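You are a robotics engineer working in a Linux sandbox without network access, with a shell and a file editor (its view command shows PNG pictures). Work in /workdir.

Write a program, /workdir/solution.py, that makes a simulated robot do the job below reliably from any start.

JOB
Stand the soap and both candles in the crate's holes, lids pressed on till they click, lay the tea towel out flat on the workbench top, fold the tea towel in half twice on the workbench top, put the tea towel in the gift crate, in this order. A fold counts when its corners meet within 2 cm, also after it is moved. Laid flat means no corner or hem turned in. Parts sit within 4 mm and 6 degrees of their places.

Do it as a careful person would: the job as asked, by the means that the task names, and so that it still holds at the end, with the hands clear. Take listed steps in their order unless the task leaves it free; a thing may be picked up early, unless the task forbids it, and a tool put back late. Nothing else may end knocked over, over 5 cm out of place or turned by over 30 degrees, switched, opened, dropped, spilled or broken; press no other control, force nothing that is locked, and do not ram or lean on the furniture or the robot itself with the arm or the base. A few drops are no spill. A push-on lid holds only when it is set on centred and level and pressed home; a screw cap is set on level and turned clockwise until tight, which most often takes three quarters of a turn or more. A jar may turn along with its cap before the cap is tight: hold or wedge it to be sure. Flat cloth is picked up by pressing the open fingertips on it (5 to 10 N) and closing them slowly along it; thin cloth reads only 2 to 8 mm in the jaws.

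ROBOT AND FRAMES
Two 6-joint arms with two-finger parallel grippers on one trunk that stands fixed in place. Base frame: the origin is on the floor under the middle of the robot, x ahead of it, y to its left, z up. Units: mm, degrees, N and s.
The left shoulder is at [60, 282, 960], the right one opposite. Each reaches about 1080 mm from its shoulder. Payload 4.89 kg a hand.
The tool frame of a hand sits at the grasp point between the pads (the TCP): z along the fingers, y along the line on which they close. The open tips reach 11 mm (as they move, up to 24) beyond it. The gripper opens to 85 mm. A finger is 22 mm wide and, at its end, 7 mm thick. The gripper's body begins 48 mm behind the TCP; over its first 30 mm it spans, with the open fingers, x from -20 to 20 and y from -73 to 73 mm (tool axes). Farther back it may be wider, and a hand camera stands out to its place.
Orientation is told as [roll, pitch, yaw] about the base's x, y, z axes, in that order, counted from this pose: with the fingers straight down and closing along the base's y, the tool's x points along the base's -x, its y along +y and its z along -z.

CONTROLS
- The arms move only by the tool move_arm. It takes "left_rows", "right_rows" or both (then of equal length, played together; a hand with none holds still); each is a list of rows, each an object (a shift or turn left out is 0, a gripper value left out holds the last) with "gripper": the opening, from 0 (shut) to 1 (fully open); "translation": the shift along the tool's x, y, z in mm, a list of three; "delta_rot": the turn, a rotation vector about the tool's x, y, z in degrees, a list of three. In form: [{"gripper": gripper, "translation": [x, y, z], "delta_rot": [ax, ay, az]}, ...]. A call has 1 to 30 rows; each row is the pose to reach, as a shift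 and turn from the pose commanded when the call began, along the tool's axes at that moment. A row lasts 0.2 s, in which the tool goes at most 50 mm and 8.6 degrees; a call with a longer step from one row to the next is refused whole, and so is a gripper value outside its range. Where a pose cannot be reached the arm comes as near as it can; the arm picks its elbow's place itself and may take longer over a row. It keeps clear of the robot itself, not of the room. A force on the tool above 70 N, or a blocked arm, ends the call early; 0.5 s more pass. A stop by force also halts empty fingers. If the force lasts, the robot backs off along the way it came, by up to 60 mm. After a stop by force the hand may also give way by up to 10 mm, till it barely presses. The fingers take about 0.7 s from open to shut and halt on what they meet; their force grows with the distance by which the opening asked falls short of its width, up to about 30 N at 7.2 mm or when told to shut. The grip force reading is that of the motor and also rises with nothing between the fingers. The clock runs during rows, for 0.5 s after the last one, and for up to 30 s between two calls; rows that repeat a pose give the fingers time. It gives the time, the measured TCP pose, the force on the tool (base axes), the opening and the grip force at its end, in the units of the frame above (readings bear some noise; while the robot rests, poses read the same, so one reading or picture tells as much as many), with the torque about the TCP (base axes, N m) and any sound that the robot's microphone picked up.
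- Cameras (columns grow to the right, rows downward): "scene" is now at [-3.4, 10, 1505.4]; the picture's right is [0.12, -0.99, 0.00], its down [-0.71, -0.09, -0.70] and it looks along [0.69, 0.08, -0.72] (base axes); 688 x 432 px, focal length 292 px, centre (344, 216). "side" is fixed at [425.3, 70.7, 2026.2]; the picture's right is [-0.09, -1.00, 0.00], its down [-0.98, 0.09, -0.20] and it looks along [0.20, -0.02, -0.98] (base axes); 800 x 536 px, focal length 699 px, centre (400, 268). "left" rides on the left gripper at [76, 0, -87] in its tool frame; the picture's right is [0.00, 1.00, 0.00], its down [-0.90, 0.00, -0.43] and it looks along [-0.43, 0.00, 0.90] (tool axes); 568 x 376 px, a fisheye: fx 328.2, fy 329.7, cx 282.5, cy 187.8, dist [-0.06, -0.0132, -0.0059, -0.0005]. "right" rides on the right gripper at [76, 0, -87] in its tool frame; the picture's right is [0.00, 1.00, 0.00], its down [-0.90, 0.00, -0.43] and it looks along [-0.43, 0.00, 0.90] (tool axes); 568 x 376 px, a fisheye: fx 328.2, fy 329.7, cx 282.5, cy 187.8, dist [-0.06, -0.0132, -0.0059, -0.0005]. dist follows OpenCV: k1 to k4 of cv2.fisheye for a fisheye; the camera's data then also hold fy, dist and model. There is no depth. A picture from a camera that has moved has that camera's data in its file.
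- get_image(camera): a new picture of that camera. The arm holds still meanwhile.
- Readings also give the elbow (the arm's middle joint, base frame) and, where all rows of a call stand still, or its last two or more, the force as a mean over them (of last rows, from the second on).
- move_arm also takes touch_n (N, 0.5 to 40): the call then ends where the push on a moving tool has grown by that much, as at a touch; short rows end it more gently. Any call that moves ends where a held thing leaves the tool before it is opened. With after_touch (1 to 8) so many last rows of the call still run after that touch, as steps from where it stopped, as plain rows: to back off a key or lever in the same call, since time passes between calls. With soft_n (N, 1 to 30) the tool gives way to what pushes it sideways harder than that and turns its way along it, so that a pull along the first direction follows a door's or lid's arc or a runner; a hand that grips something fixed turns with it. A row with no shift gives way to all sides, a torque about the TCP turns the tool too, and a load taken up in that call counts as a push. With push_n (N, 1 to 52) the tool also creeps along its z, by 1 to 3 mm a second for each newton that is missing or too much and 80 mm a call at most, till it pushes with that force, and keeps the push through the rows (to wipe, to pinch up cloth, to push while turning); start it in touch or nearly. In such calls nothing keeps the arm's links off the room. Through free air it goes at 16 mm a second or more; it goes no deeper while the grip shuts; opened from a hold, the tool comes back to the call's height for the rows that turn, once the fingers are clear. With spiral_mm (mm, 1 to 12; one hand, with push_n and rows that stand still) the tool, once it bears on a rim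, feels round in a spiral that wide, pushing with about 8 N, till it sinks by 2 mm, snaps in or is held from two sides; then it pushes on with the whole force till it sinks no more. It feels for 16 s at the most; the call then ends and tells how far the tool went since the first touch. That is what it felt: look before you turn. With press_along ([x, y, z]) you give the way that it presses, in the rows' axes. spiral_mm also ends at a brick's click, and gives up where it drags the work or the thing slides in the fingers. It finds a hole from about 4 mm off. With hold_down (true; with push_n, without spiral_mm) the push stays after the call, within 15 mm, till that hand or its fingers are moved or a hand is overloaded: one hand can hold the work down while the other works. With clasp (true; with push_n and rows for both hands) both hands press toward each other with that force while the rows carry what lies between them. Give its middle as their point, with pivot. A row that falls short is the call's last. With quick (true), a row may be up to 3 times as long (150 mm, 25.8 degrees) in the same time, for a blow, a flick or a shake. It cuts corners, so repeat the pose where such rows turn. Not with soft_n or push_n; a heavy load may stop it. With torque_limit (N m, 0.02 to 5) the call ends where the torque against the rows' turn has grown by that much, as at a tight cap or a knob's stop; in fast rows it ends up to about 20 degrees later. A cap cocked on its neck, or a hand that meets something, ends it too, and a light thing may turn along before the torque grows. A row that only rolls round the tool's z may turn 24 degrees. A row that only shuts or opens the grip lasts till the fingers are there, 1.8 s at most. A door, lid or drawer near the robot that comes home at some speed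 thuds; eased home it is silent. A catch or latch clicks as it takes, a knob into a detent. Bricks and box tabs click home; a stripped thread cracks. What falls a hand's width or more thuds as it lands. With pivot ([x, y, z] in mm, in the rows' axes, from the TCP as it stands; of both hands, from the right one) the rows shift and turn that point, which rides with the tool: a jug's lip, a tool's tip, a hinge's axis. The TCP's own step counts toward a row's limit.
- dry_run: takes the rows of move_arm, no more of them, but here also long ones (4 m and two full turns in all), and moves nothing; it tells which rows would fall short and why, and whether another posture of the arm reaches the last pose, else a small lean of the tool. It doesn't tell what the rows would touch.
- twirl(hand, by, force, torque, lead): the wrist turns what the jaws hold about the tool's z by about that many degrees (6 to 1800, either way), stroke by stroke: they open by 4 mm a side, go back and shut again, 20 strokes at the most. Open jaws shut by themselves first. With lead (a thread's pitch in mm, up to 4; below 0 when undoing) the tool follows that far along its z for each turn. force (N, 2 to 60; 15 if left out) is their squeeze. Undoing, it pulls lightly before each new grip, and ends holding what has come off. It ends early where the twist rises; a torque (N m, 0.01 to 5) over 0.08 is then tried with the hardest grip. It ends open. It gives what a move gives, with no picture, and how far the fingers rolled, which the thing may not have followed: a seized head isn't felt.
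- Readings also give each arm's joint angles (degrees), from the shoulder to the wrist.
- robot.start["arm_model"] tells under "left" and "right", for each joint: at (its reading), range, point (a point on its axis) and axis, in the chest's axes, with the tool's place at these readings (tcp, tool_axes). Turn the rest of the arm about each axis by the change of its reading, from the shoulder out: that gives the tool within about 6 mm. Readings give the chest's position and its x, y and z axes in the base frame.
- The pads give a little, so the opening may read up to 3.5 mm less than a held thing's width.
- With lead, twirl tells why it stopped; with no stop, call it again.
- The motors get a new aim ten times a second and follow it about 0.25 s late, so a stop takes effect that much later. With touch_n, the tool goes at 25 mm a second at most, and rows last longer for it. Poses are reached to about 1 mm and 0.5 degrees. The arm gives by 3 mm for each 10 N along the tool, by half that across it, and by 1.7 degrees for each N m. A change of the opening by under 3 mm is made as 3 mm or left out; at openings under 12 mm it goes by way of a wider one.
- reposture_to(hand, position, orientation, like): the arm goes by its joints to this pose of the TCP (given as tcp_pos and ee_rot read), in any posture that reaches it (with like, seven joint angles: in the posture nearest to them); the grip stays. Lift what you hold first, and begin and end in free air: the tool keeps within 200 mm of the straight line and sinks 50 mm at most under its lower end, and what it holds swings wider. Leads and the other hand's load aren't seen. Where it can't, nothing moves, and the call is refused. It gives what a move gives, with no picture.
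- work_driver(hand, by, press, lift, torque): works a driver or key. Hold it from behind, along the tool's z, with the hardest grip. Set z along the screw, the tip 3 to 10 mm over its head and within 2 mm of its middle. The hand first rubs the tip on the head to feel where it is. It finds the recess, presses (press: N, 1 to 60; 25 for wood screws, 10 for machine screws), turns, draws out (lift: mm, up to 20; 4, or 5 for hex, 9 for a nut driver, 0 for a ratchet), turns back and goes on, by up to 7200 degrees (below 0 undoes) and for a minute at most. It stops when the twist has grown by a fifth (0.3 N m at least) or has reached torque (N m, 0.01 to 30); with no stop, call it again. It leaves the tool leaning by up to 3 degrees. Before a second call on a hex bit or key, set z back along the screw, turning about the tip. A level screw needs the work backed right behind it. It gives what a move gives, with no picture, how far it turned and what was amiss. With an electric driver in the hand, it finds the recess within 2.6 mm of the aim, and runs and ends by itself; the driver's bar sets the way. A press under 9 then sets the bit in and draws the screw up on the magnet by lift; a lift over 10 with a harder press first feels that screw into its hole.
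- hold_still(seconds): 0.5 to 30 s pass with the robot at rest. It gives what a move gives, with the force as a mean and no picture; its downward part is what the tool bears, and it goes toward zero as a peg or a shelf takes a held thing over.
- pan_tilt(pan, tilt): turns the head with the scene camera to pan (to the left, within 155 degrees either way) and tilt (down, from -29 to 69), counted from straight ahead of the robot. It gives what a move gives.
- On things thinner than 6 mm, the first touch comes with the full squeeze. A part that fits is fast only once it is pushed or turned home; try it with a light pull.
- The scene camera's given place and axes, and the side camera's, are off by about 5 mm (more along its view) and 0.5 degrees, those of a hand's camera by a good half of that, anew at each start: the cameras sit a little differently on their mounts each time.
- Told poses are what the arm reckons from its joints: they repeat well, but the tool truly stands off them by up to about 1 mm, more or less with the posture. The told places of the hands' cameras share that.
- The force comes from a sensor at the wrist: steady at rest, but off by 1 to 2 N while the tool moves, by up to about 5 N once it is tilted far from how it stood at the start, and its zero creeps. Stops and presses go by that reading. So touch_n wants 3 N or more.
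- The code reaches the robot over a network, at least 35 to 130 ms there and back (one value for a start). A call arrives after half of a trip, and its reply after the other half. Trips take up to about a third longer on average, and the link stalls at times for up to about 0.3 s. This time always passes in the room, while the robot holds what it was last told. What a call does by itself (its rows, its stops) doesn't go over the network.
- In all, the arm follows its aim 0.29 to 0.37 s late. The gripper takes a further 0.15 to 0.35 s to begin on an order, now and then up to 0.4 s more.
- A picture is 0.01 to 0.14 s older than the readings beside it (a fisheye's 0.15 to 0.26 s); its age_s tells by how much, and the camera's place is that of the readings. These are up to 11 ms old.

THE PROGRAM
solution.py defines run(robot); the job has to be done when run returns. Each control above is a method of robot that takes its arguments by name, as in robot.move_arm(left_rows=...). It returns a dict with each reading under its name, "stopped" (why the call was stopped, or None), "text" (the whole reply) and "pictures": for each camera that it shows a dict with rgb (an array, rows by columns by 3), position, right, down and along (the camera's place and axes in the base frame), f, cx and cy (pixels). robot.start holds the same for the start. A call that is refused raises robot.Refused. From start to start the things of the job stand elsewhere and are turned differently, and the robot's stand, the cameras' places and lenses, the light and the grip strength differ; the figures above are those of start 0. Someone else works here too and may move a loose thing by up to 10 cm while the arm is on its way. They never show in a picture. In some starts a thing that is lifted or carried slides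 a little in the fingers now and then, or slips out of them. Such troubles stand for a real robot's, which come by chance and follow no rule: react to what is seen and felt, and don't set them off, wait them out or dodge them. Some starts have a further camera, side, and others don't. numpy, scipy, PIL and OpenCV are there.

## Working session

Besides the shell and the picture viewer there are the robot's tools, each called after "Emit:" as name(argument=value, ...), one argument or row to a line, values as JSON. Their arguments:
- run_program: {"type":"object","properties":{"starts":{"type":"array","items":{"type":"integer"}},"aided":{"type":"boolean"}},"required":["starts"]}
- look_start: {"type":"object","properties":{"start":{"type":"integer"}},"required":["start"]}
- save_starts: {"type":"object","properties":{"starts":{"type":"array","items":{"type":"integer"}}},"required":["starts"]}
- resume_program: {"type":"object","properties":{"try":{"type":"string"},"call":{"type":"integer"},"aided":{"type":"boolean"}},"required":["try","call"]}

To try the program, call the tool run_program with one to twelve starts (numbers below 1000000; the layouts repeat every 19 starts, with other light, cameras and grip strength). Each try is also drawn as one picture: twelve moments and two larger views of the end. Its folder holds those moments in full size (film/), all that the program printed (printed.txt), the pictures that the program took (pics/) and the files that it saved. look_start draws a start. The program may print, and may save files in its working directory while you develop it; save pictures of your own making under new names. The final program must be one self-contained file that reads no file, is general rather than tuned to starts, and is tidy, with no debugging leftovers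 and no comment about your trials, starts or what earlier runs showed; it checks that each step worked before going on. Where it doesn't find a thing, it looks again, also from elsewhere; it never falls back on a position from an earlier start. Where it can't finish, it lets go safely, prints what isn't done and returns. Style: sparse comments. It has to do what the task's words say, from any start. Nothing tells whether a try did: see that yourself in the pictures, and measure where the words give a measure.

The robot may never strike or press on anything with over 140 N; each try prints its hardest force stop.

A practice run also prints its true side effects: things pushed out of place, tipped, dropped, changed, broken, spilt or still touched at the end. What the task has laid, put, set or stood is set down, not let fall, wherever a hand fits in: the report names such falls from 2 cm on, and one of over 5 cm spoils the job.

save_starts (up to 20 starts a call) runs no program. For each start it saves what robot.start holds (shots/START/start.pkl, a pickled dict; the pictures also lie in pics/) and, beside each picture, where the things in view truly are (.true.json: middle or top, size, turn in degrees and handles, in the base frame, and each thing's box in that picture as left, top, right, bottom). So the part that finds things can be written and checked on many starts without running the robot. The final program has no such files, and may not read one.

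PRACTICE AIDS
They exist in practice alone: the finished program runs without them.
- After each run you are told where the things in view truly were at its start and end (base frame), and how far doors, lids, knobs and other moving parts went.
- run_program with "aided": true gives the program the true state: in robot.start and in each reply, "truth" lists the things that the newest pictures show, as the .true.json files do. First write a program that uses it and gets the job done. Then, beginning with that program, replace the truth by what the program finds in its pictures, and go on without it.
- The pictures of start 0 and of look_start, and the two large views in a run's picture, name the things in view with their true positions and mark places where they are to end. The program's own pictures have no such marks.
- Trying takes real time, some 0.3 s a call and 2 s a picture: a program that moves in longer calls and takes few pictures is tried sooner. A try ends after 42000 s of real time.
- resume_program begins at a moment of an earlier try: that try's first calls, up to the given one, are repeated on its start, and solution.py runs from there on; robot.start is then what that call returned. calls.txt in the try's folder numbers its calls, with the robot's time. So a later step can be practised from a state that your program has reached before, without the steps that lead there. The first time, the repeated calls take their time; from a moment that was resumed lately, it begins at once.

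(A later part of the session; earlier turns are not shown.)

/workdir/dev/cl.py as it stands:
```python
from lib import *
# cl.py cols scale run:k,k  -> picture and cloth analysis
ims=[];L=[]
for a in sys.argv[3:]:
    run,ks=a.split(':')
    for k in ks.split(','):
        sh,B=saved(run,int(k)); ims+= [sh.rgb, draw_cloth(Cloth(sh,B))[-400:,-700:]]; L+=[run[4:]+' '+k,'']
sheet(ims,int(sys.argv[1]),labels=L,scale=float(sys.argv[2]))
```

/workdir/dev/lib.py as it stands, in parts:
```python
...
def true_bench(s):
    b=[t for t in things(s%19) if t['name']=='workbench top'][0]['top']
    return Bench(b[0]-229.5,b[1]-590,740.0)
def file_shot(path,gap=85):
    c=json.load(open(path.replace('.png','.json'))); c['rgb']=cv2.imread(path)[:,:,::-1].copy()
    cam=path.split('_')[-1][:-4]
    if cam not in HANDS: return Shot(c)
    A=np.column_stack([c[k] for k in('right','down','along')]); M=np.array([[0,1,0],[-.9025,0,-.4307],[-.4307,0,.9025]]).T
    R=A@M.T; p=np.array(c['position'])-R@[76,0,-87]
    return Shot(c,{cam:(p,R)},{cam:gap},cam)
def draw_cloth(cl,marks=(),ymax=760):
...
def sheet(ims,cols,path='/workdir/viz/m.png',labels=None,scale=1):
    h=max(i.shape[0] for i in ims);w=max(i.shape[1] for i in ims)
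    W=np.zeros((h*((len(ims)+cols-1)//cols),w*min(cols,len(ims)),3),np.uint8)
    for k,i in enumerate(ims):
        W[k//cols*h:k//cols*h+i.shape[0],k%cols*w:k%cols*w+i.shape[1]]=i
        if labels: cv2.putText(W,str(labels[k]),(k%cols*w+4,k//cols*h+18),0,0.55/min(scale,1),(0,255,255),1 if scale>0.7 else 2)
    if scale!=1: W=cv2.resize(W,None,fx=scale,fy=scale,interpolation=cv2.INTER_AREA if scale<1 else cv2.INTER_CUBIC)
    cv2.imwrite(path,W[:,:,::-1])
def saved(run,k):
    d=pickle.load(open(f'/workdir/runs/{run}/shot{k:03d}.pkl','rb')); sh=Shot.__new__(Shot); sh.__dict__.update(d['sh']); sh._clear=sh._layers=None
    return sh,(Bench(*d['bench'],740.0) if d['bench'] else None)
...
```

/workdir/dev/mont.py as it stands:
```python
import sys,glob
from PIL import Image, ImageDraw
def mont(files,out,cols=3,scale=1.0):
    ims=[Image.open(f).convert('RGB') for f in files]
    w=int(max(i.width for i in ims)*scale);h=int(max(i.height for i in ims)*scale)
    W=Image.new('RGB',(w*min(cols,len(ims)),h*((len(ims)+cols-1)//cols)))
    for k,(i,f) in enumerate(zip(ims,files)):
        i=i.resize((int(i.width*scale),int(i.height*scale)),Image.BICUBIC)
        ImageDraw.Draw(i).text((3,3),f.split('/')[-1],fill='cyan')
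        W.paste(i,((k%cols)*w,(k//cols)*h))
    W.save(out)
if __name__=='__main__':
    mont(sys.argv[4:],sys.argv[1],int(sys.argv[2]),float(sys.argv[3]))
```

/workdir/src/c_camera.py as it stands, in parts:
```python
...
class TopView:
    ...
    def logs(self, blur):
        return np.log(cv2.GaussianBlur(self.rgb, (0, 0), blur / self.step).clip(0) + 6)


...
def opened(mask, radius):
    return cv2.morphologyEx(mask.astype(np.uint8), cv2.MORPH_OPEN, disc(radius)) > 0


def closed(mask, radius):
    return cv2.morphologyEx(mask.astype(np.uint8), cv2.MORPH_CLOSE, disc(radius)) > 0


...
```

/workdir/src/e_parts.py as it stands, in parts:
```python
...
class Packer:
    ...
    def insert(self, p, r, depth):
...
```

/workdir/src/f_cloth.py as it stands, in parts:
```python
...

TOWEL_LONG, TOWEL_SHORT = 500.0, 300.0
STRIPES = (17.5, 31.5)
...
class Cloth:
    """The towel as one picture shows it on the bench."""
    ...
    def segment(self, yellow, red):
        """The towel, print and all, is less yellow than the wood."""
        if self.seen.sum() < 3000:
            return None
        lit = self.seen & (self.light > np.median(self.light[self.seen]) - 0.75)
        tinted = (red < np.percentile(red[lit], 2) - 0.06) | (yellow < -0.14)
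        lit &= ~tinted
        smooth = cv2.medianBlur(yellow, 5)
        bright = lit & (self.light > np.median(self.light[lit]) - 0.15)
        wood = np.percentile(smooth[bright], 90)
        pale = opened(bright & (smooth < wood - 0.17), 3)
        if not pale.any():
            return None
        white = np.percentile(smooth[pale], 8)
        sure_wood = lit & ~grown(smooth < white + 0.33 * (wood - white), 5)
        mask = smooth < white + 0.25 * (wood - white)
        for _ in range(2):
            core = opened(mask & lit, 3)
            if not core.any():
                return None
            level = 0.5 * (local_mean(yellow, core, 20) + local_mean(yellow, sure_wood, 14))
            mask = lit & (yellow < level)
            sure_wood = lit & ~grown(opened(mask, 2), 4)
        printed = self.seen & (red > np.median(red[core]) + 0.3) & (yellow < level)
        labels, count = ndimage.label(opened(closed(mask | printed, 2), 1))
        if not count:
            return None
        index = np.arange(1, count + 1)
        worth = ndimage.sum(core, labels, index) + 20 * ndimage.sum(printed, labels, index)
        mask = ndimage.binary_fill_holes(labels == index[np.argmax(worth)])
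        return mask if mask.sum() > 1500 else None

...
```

View /workdir/viz/m.png

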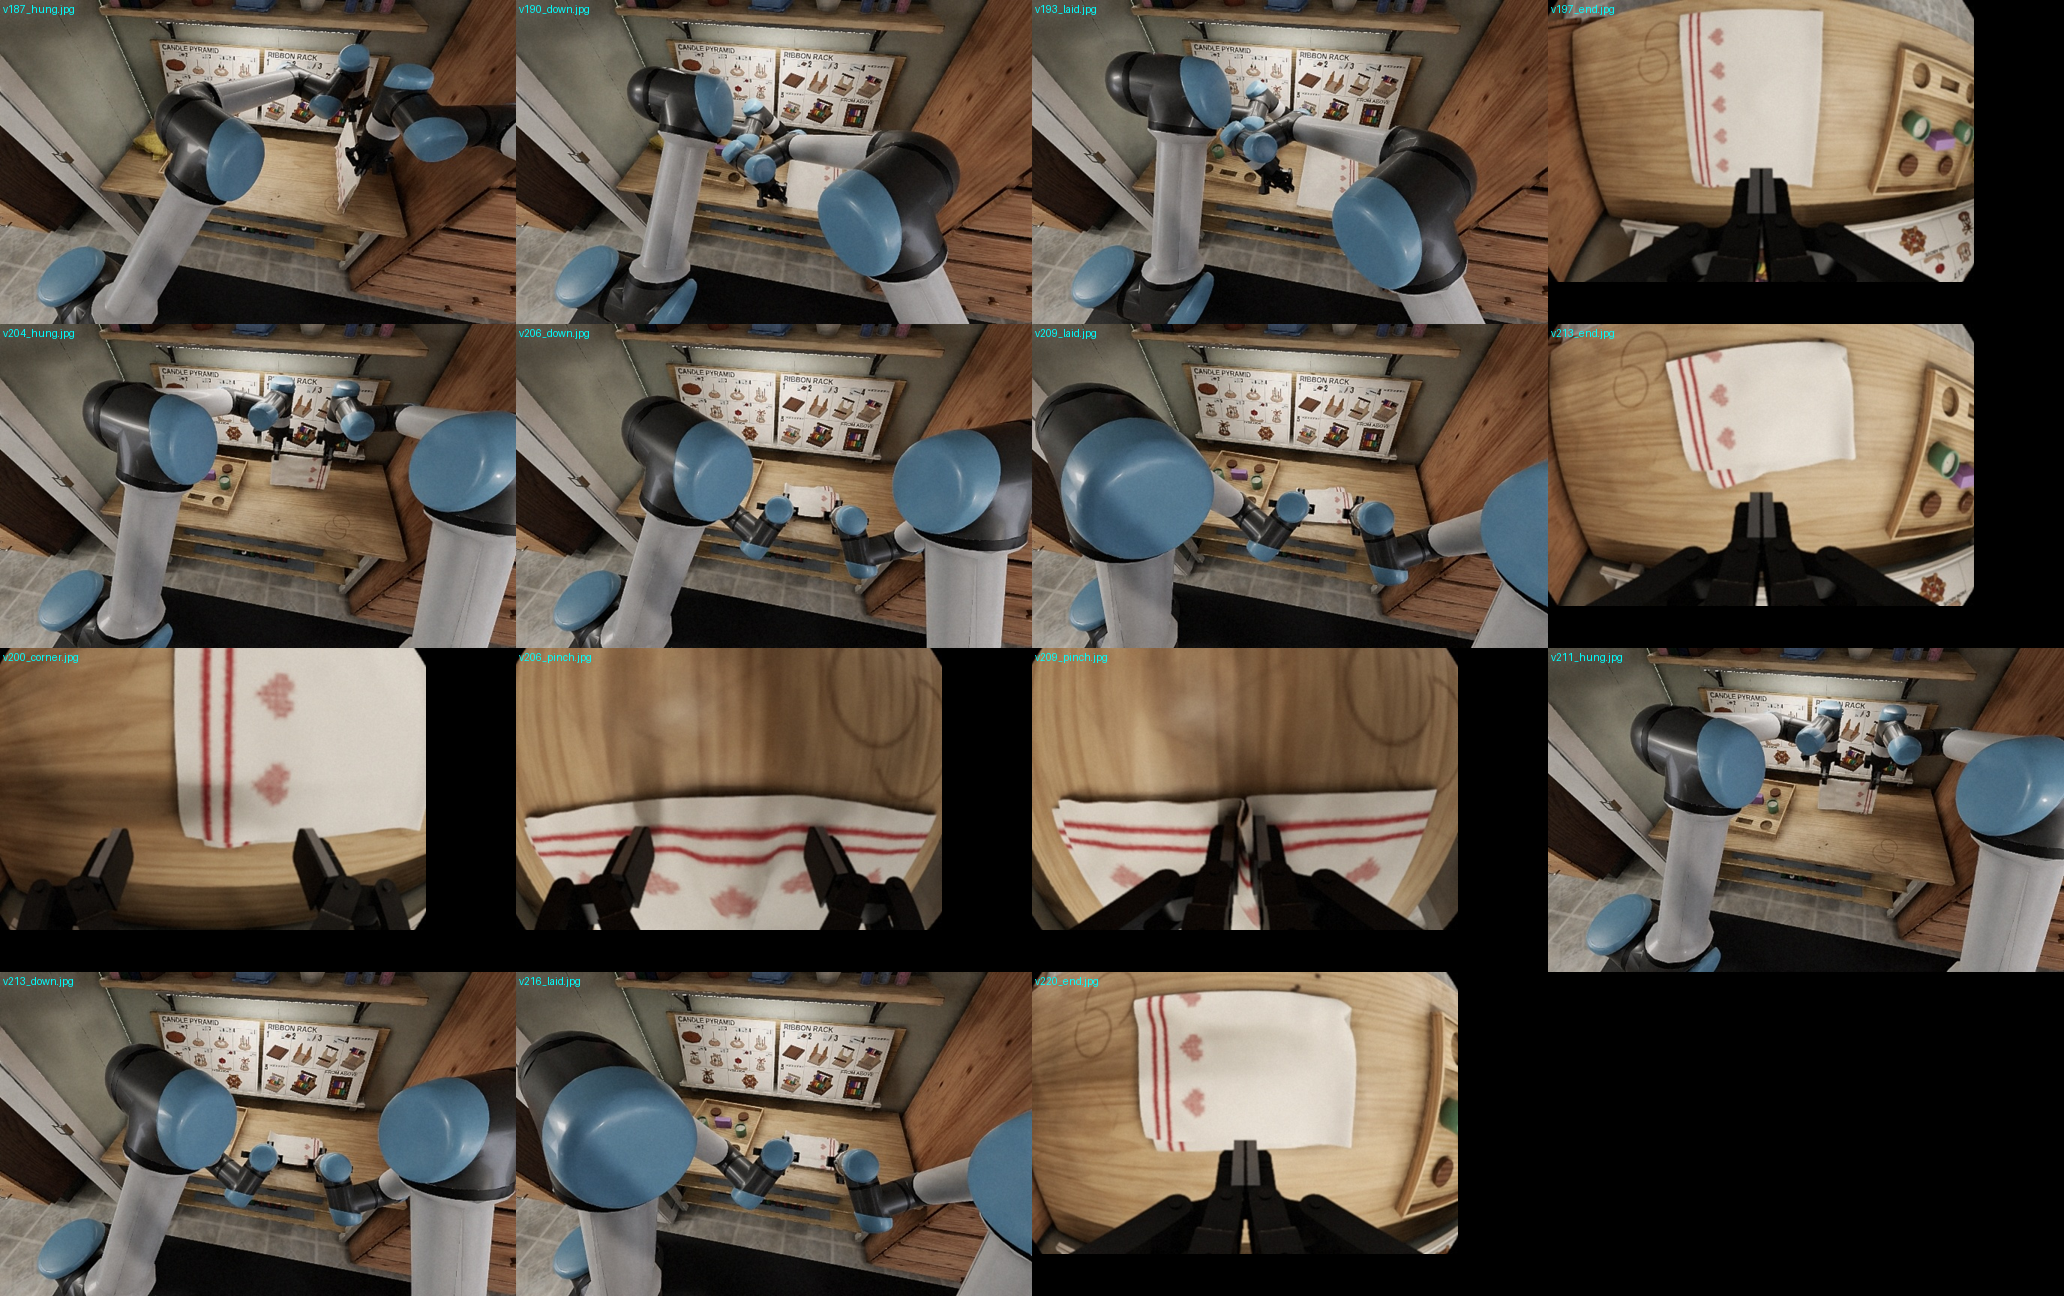

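```bash
cd /workdir && grep -h "apex\|known\|TW laid\|TW trouble" runs/019_start14/log.txt runs/019_start8/log.txt runs/019_start0/log.txt | cut -c1-120; grep "apex" runs/019_*/log.txt runs/018*/log.txt runs/017*/log.txt| cut -c1-80; python3 dev/cl.py 4 0.75 019_start0:69,122,177 019_start4:53,104 019_start8:65,143 019_start17:66
```

```text
149 c59 TW laid [[98, 262, 16], [270, 624, 41], [150, 476, 1], [306, 76, 49]] 0.4 79.0
149 c59 known [('right', False)]
160 c64 apex right [([-20.0, 33.0], True)]
186 c77 TW trouble [[170, 194, 373], [138, 604, 335], [212, 638, 109], [166, 202, 84]] 0.1 373.0
288 c115 TW laid [[108, 470, 1], [302, 70, 57], [164, 232, 1], [304, 634, 62]] 0.4 87.0
288 c115 known [('left', True)]
298 c120 apex left [([4.0, 5.0], True)]
142 c60 TW laid [[164, 286, 16], [280, 618, 82], [112, 440, 1], [301, 70, 56]] 0.4 94.0
142 c60 known [('right', False)]
153 c65 apex right [([53.0, 70.0], True)]
177 c78 TW trouble [[185, 174, 361], [157, 564, 387], [115, 348, 181], [180, 216, 81]] 0.2 388.0
343 c138 TW laid [[147, 222, 10], [299, 618, 72], [111, 428, 1], [267, 84, 74]] 0.4 85.0
343 c138 known []
353 c143 apex right [([26.0, -9.0], True)]
356 c146 TW trouble [[139, 242, 8], [300, 618, 72], [99, 458, 1], [311, 114, 44]] 0.5 77.0
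371 c156 TW trouble [[139, 242, 8], [348, 626, 1], [99, 458, 1], [332, 120, 55]] 0.5 55.0
144 c62 TW laid [[126, 240, 9], [301, 602, 1], [127, 426, 2], [284, 39, 48]] 0.4 75.0
144 c62 known [('right', False), ('left', False)]
154 c67 apex right [([18.0, 2.0], True)]
174 c78 TW trouble [[185, 173, 357], [176, 597, 293], [153, 608, 97], [156, 184, 71]] 0.2 363.0
275 c117 TW laid [[307, 25, 36], [115, 434, 1], [293, 629, 85], [161, 251, 5]] 0.4 85.0
275 c117 known [('right', False), ('left', False)]
286 c122 apex right [([56.0, 36.0], True)]
306 c133 TW trouble [[173, 148, 104], [135, 359, 187], [159, 599, 368], [181, 179, 367]] 0.2 369.0
404 c172 TW laid [[288, 633, 91], [228, 261, 3], [295, 51, 83], [127, 423, 2]] 0.3 92.0
404 c172 known [('left', True)]
414 c177 apex left [([23.0, -39.0], True)]
434 c188 TW trouble [[148, 618, 85], [218, 282, 136], [170, 172, 365], [179, 589, 369]] 0.2 377.0
runs/019_start0/log.txt:154 c67 apex right [([18.0, 2.0], True)]
runs/019_start0/log.txt:286 c122 apex right [([56.0, 36.0], True)]
runs/019_start0/log.txt:414 c177 apex left [([23.0, -39.0], True)]
runs/019_start14/log.txt:160 c64 apex right [([-20.0, 33.0], True)]
runs/019_start14/log.txt:298 c120 apex left [([4.0, 5.0], True)]
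runs/019_start17/log.txt:154 c66 apex right [([-5.0, -1.0], True)]
runs/019_start4/log.txt:130 c53 apex right [([39.0, 6.0], True)]
runs/019_start4/log.txt:241 c104 apex right [([-5.0, 28.0], True)]
runs/019_start8/log.txt:153 c65 apex right [([53.0, 70.0], True)]
runs/019_start8/log.txt:353 c143 apex right [([26.0, -9.0], True)]
```

```bash
cd /workdir && python3 dev/cl.py 4 0.72 019_start0:67,122,177 019_start4:53,104 019_start8:65,143 019_start17:66 019_start14:64,120
```

```text
(no output)
```

View /workdir/viz/m.png

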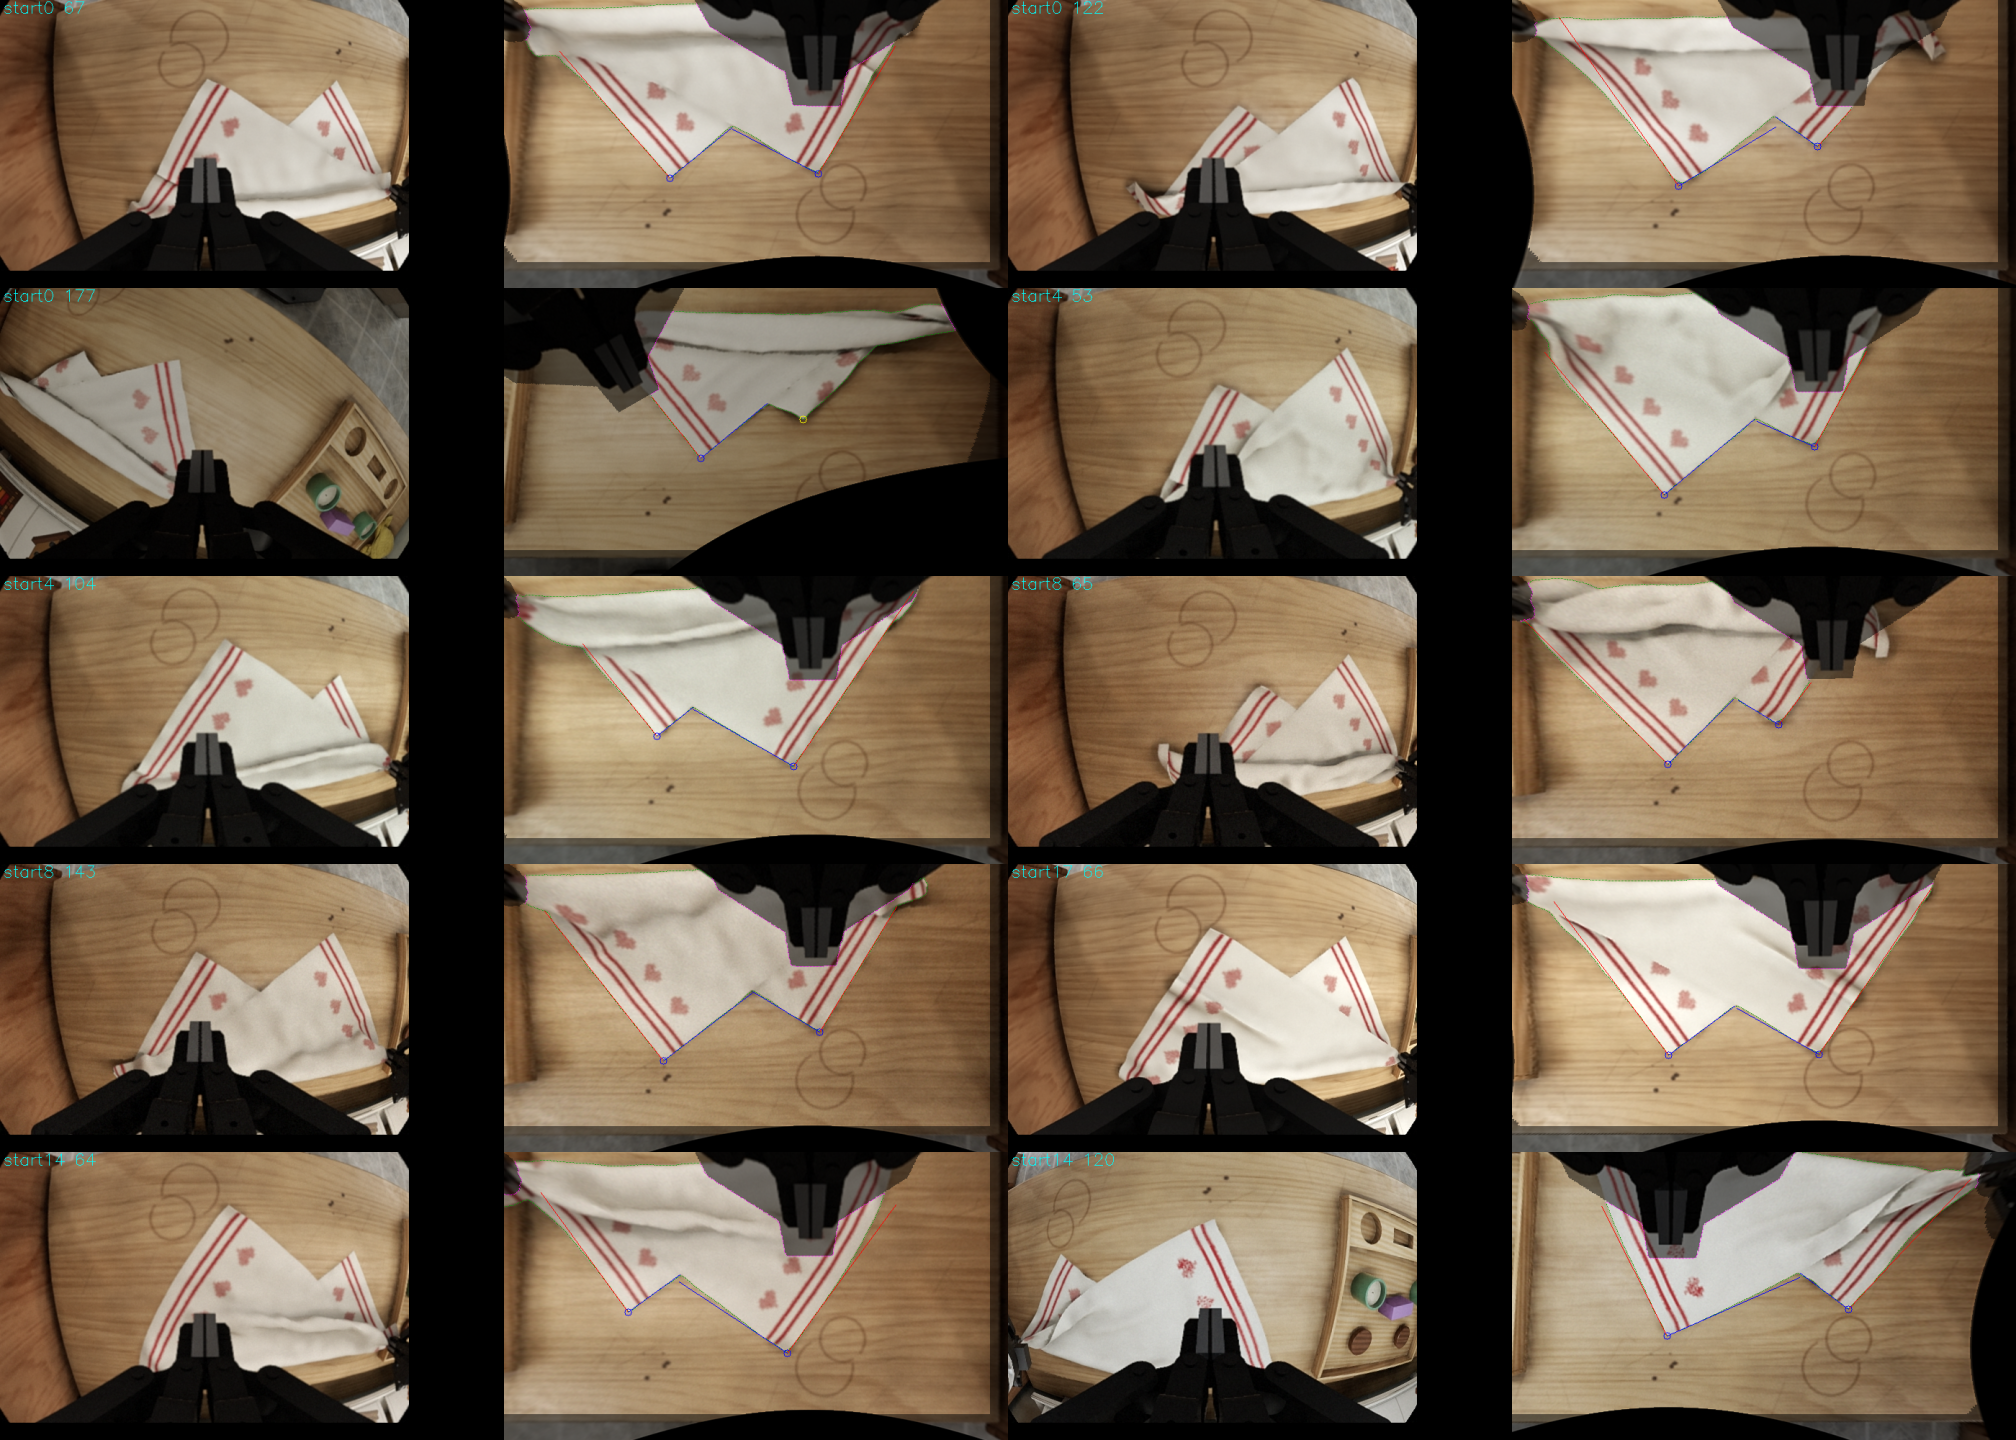

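```bash
cd /workdir && python3 dev/mont.py viz/m.png 4 0.72 runs/019_start*/v*_laid.jpg; ls runs/019_start*/v*_laid.jpg; for s in 0 4 8 11 14 17; do python3 -c "
import sys; sys.path.insert(0,'dev')
from lib import *
b=true_bench($s); print($s,b.front,b.right)"; done
```

```text
runs/019_start0/v062_laid.jpg
runs/019_start0/v117_laid.jpg
runs/019_start0/v172_laid.jpg
runs/019_start14/v059_laid.jpg
runs/019_start14/v115_laid.jpg
runs/019_start17/v061_laid.jpg
runs/019_start4/v048_laid.jpg
runs/019_start4/v099_laid.jpg
runs/019_start8/v060_laid.jpg
runs/019_start8/v138_laid.jpg
0 568.5 -530.0
4 518.5 -480.0
8 518.5 -480.0
11 467.5 -380.0
14 418.5 -430.0
17 468.5 -530.0
```

View /workdir/viz/m.png

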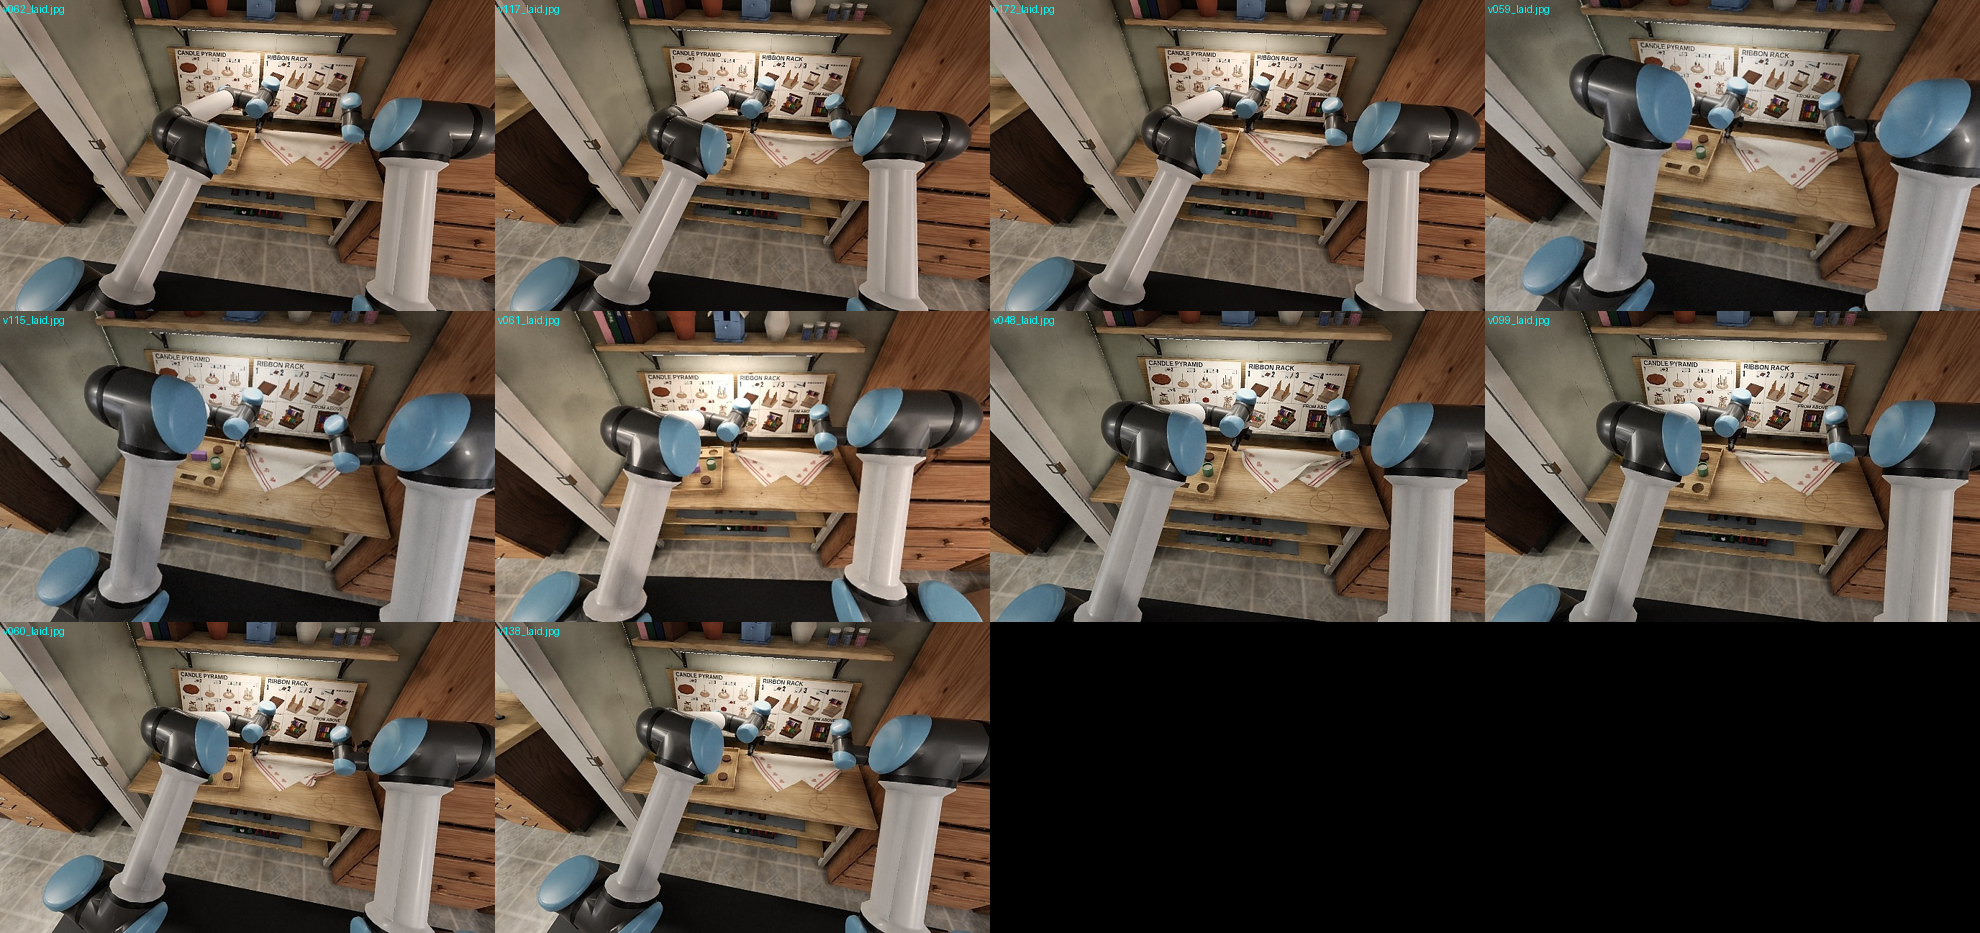

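```bash
cd /workdir && ls runs/019_start4/pics | head -30 | tr '\n' ' '; grep -n "get_image" runs/019_start4/calls.txt | head -20; grep STATE runs/019_start4/log.txt | head -1 | cut -c1-300
```

```text
000_left.json 000_left.png 000_right.json 000_right.png 000_scene.json 000_scene.png 000_side.json 000_side.png 001_scene.json 001_scene.png 005_right.json 005_right.png 009_left.json 009_left.png 012_left.json 012_left.png 014_left.json 014_left.png 017_right.json 017_right.png 023_right.json 023_right.png 024_scene.json 024_scene.png 026_right.json 026_right.png 036_left.json 036_left.png 037_scene.json 037_scene.png 1:1 0.1 s get_image
4:4 6.2 s get_image
7:7 13.7 s get_image
9:9 20.3 s get_image
11:11 24.3 s get_image
13:13 29.2 s get_image
18:18 37.1 s get_image
19:19 37.4 s get_image
21:21 40.6 s get_image
28:28 61.5 s get_image
29:29 61.6 s get_image
33:33 76.6 s get_image
35:35 81.0 s get_image
37:37 86.6 s get_image
46:46 112.8 s get_image
48:48 119.6 s get_image
53:53 129.7 s get_image
55:55 132.1 s get_image
56:56 132.3 s get_image
62:62 144.8 s get_image
33 c15 STATE {'bench': (517.5, -476.0), 'crate': [714.7, 329.5, 86.2], 'mounts': {'left': [-0.06, 3.49, -0.57, -0.03, -0.04, 0.07], 'right': [-1.09, 1.13, -0.28, -0.26, 0.15, 0.02]}}
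```

```bash
cd /workdir && cat > dev/flap.py <<'E'
from lib import *
cases=[(0,62,'R'),(0,117,'L'),(0,172,'L'),(4,48,'L'),(4,99,'R'),(8,60,'L'),(8,138,'L'),(17,61,'R'),(14,59,'R'),(14,115,'L')]
ims=[];L=[]
for s,k,top in cases:
    run=f'/workdir/runs/019_start{s}'
    j=cv2.imread(glob.glob(f'{run}/v{k:03d}_laid.jpg')[0]).astype(float)
    best=min(glob.glob(run+'/pics/*_scene.png'),key=lambda p:abs(cv2.imread(p)-j).mean())
    sh=file_shot(best); B=true_bench(s)
    c=Cloth(sh,B)
    ims.append(draw_cloth(c)[-420:,-720:]); L.append(f'{s} {k} {top}')
    if c.found:
        x,y=c.view.x,c.view.y
        mid=np.median(y[c.mask])
        ink=np.clip(c.red-0.05,0,0.3)*c.mask
        print(s,k,top,'ink L,R',ink[y>mid].sum().round(),ink[y<mid].sum().round(),'front L,R',[(x[c.mask&(sg*(y-mid)>50)].min()-B.front) for sg in(1,-1)])
sheet(ims,4,labels=L,scale=0.7)
E
python3 dev/flap.py
```

```text
0 62 R ink L,R 624.0 756.0 front L,R [np.float64(159.0), np.float64(32.0)]
0 117 L ink L,R 604.0 710.0 front L,R [np.float64(156.0), np.float64(32.0)]
0 172 L ink L,R 682.0 753.0 front L,R [np.float64(155.0), np.float64(32.0)]
4 48 L ink L,R 2.0 46.0 front L,R [np.float64(54.0), np.float64(104.0)]
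4 99 R ink L,R 0.0 31.0 front L,R [np.float64(13.0), np.float64(96.0)]
8 60 L ink L,R 1.0 68.0 front L,R [np.float64(31.0), np.float64(103.0)]
8 138 L ink L,R 48.0 470.0 front L,R [np.float64(251.0), np.float64(167.0)]
17 61 R ink L,R 58.0 948.0 front L,R [np.float64(213.0), np.float64(181.0)]
14 59 R ink L,R 585.0 1323.0 front L,R [np.float64(143.0), np.float64(98.0)]
14 115 L ink L,R 1030.0 653.0 front L,R [np.float64(100.0), np.float64(157.0)]
```

View /workdir/viz/m.png

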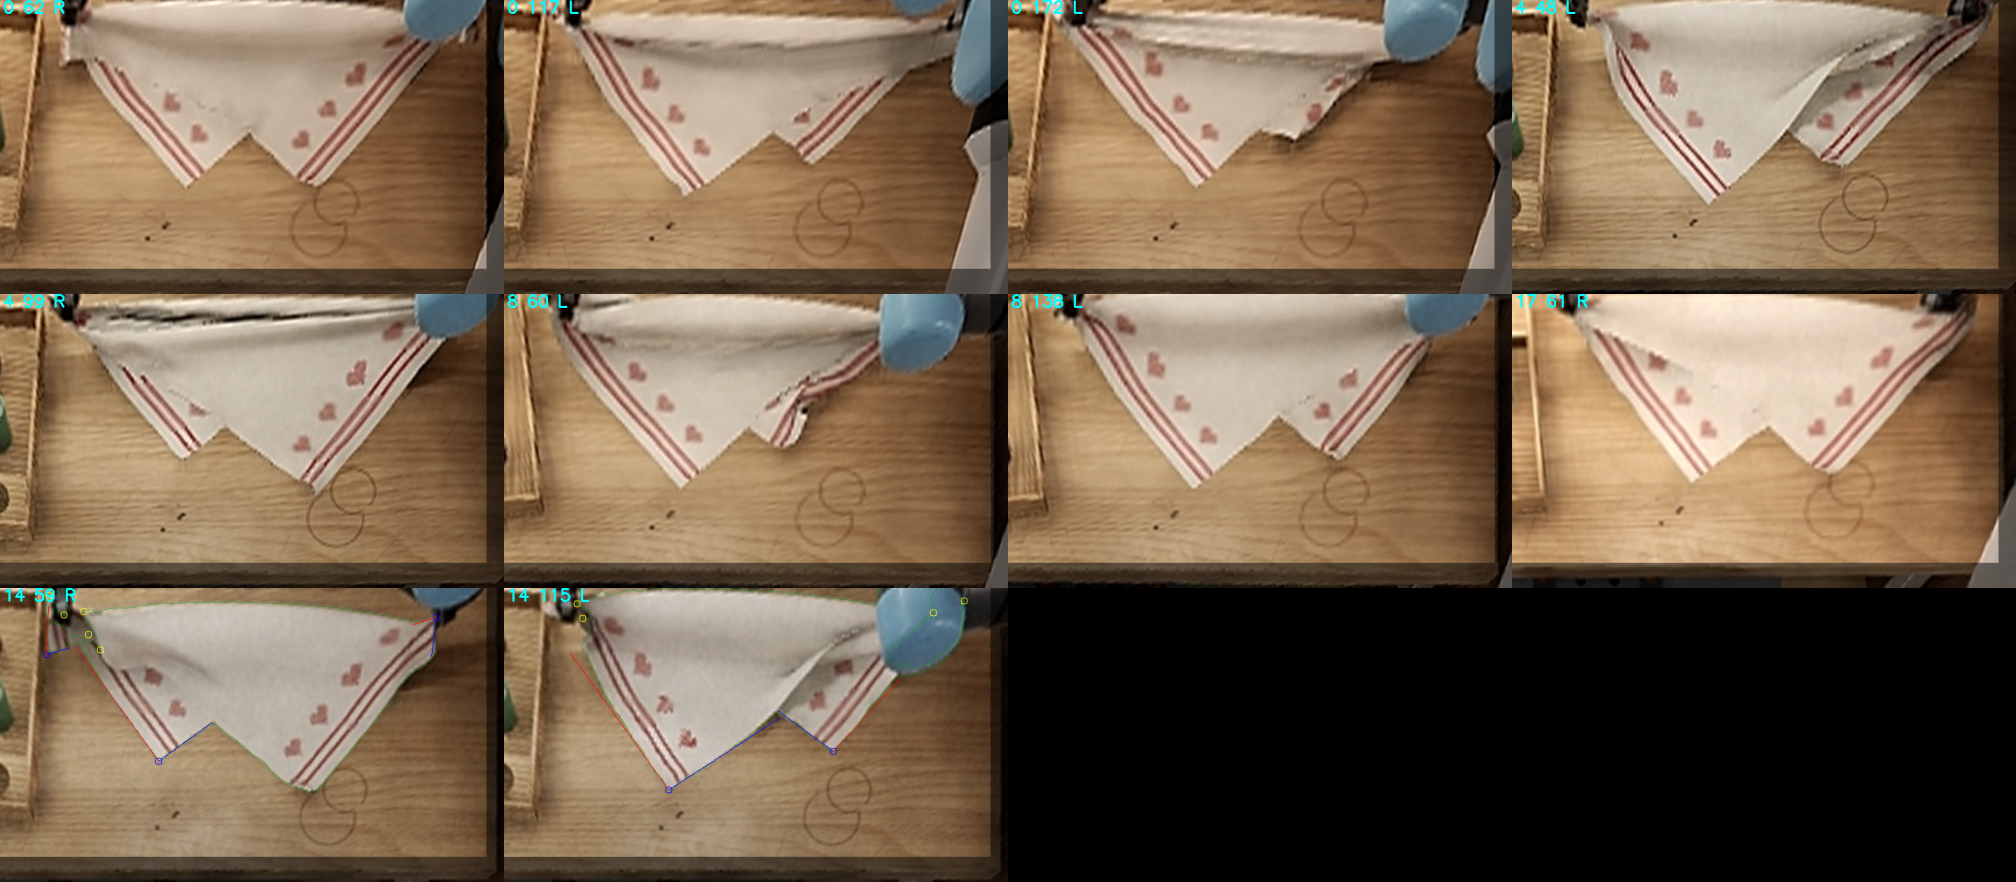

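```bash
cd /workdir && cp src/f_cloth.py /tmp/f_old.py && python3 - <<'E'
import re
s=open('src/f_cloth.py').read()
s=s.replace("TOWEL_LONG, TOWEL_SHORT = 500.0, 300.0","TOWEL_LONG, TOWEL_SHORT = 474.0, 324.0")
s=s.replace("""        bright = lit & (self.light > np.median(self.light[lit]) - 0.15)
        wood = np.percentile(smooth[bright], 90)
        pale = opened(bright & (smooth < wood - 0.17), 3)
        if not pale.any():
            return None
""","""        for dimmest in (0.15, 0.35, 0.75):
            bright = lit & (self.light > np.median(self.light[lit]) - dimmest)
            wood = np.percentile(smooth[bright], 90)
            pale = opened(bright & (smooth < wood - 0.17), 3)
            if pale.sum() > 500:
                break
        else:
            return None
""")
s=s.replace("""        labels, count = ndimage.label(opened(closed(mask | printed, 2), 1))
""","""        mask = opened(closed(mask | printed, 2), 1)
        labels, count = ndimage.label(mask | closed(opened(mask, 3), 24) & ~self.seen)
""")
open('src/f_cloth.py','w').write(s)
E
cat > dev/segcmp.py <<'E'
from lib import *
g=dict(globals()); exec(open('/tmp/f_old.py').read(),g); Old=g['Cloth']
import time
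ims=[];L=[];n=0;t0=time.time()
for p in sorted(glob.glob('/workdir/runs/0[12][0-9]_*/shot*.pkl')):
    run,k=p.split('/')[-2],int(p[-7:-4])
    if int(run[:3])<19: continue
    sh,B=saved(run,k)
    if B is None or k<20: continue
    a,b=Old(sh,B),Cloth(sh,B); n+=1
    ma,mb=[(c.mask&c.seen) if c.found else np.zeros(c.seen.shape,bool) for c in(a,b)]
    if (ma^mb).sum()>400 or sum(c.true for c in a.corners)!=sum(c.true for c in b.corners):
        ims+=[draw_cloth(a)[-420:,-720:],draw_cloth(b)[-420:,-720:]];L+=[run+' %d'%k,'']
print(n,len(ims)//2,time.time()-t0)
sheet(ims[:36],6,labels=L,scale=0.46)
E
python3 dev/segcmp.py
```

```text
110 12 31.39643955230713
```

View /workdir/viz/m.png

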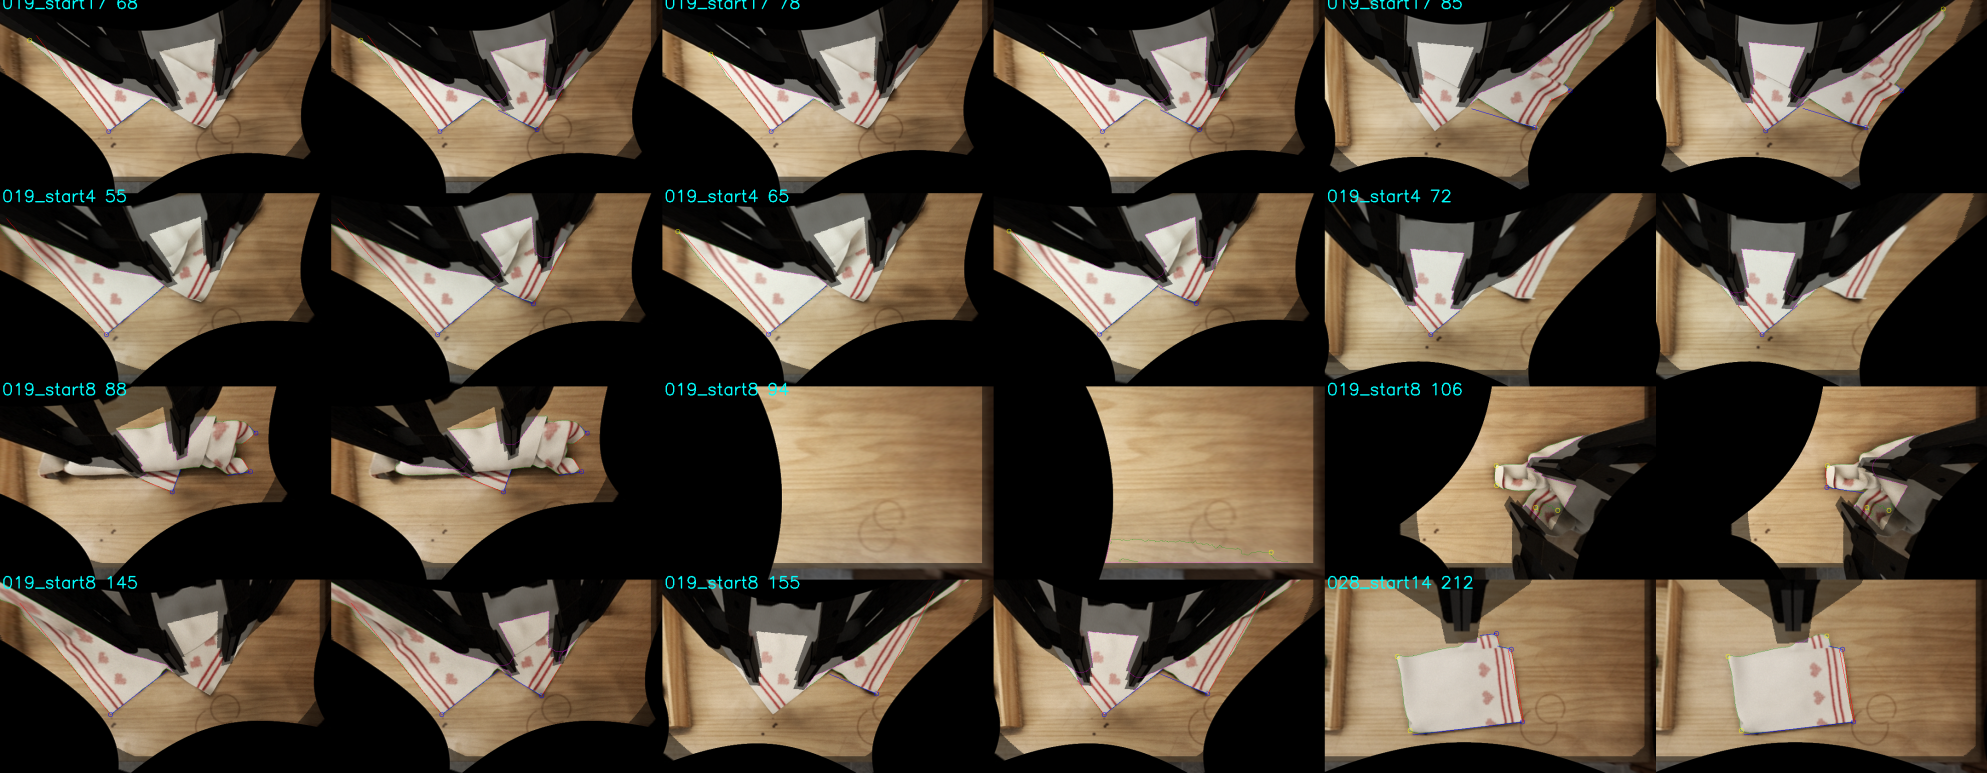

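```bash
cd /workdir && ls runs/021_start14/*.pkl runs/020_start14/*.pkl runs/02[2-7]*/*.pkl | tr '\n' ' '; cat > /tmp/t.py <<'E'
import sys; sys.path.insert(0,'dev')
from lib import *
for run,k in (('021_start14',179),('021_start14',170),('019_start8',94),('019_start8',65),('019_start17',66),('019_start0',177),('028_start14',196)):
    try: sh,B=saved(run,k)
    except Exception as e: print(e); continue
    c=Cloth(sh,B); logs=c.view.logs(0.9); r,g,b=np.moveaxis(logs,-1,0); y=cv2.medianBlur(g-b,5)
    print(run,k,c.found,c.seen.sum(),np.percentile(y[c.seen],[2,10,30,50,70,90,98]).round(2),np.percentile(c.light[c.seen],[2,10,30,50,70,90,98]).round(2),np.percentile((r-g)[c.seen],[2,10,30,50,70,90,98]).round(2))
E
python3 /tmp/t.py; python3 dev/cl.py 4 0.72 021_start14:170,179 028_start14:196,212
```

```text
runs/020_start14/shot159.pkl runs/021_start14/shot170.pkl runs/021_start14/shot179.pkl runs/024_start14/shot198.pkl runs/025_start14/shot206.pkl 021_start14 179 True 401743 [0.05 0.05 0.07 0.25 0.34 0.41 0.48] [4.05 4.51 4.84 5.11 5.32 5.42 5.46] [0.02 0.04 0.05 0.16 0.23 0.31 0.4 ]
021_start14 170 True 402398 [0.05 0.06 0.14 0.27 0.34 0.41 0.48] [3.99 4.47 4.78 5.04 5.2  5.36 5.41] [0.02 0.04 0.12 0.16 0.23 0.32 0.4 ]
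019_start8 94 True 189586 [0.2  0.24 0.28 0.31 0.35 0.38 0.41] [4.19 4.64 4.85 4.99 5.09 5.19 5.26] [0.12 0.13 0.16 0.19 0.23 0.28 0.32]
019_start8 65 True 247011 [0.07 0.08 0.22 0.32 0.36 0.44 0.5 ] [3.12 4.38 4.66 4.9  5.06 5.29 5.37] [0.04 0.05 0.15 0.2  0.27 0.33 0.39]
019_start17 66 True 243195 [0.05 0.06 0.15 0.29 0.33 0.4  0.45] [3.8  4.53 4.81 5.08 5.23 5.44 5.5 ] [0.02 0.02 0.12 0.17 0.24 0.3  0.36]
019_start0 177 True 291011 [-0.    0.07  0.22  0.31  0.37  0.44  0.51] [2.22 3.91 4.4  4.66 4.8  5.01 5.09] [-0.17  0.03  0.12  0.16  0.22  0.3   0.38]
028_start14 196 True 383081 [0.05 0.06 0.22 0.31 0.36 0.42 0.48] [3.98 4.46 4.76 4.94 5.14 5.36 5.4 ] [-0.02  0.04  0.13  0.18  0.24  0.32  0.41]
```

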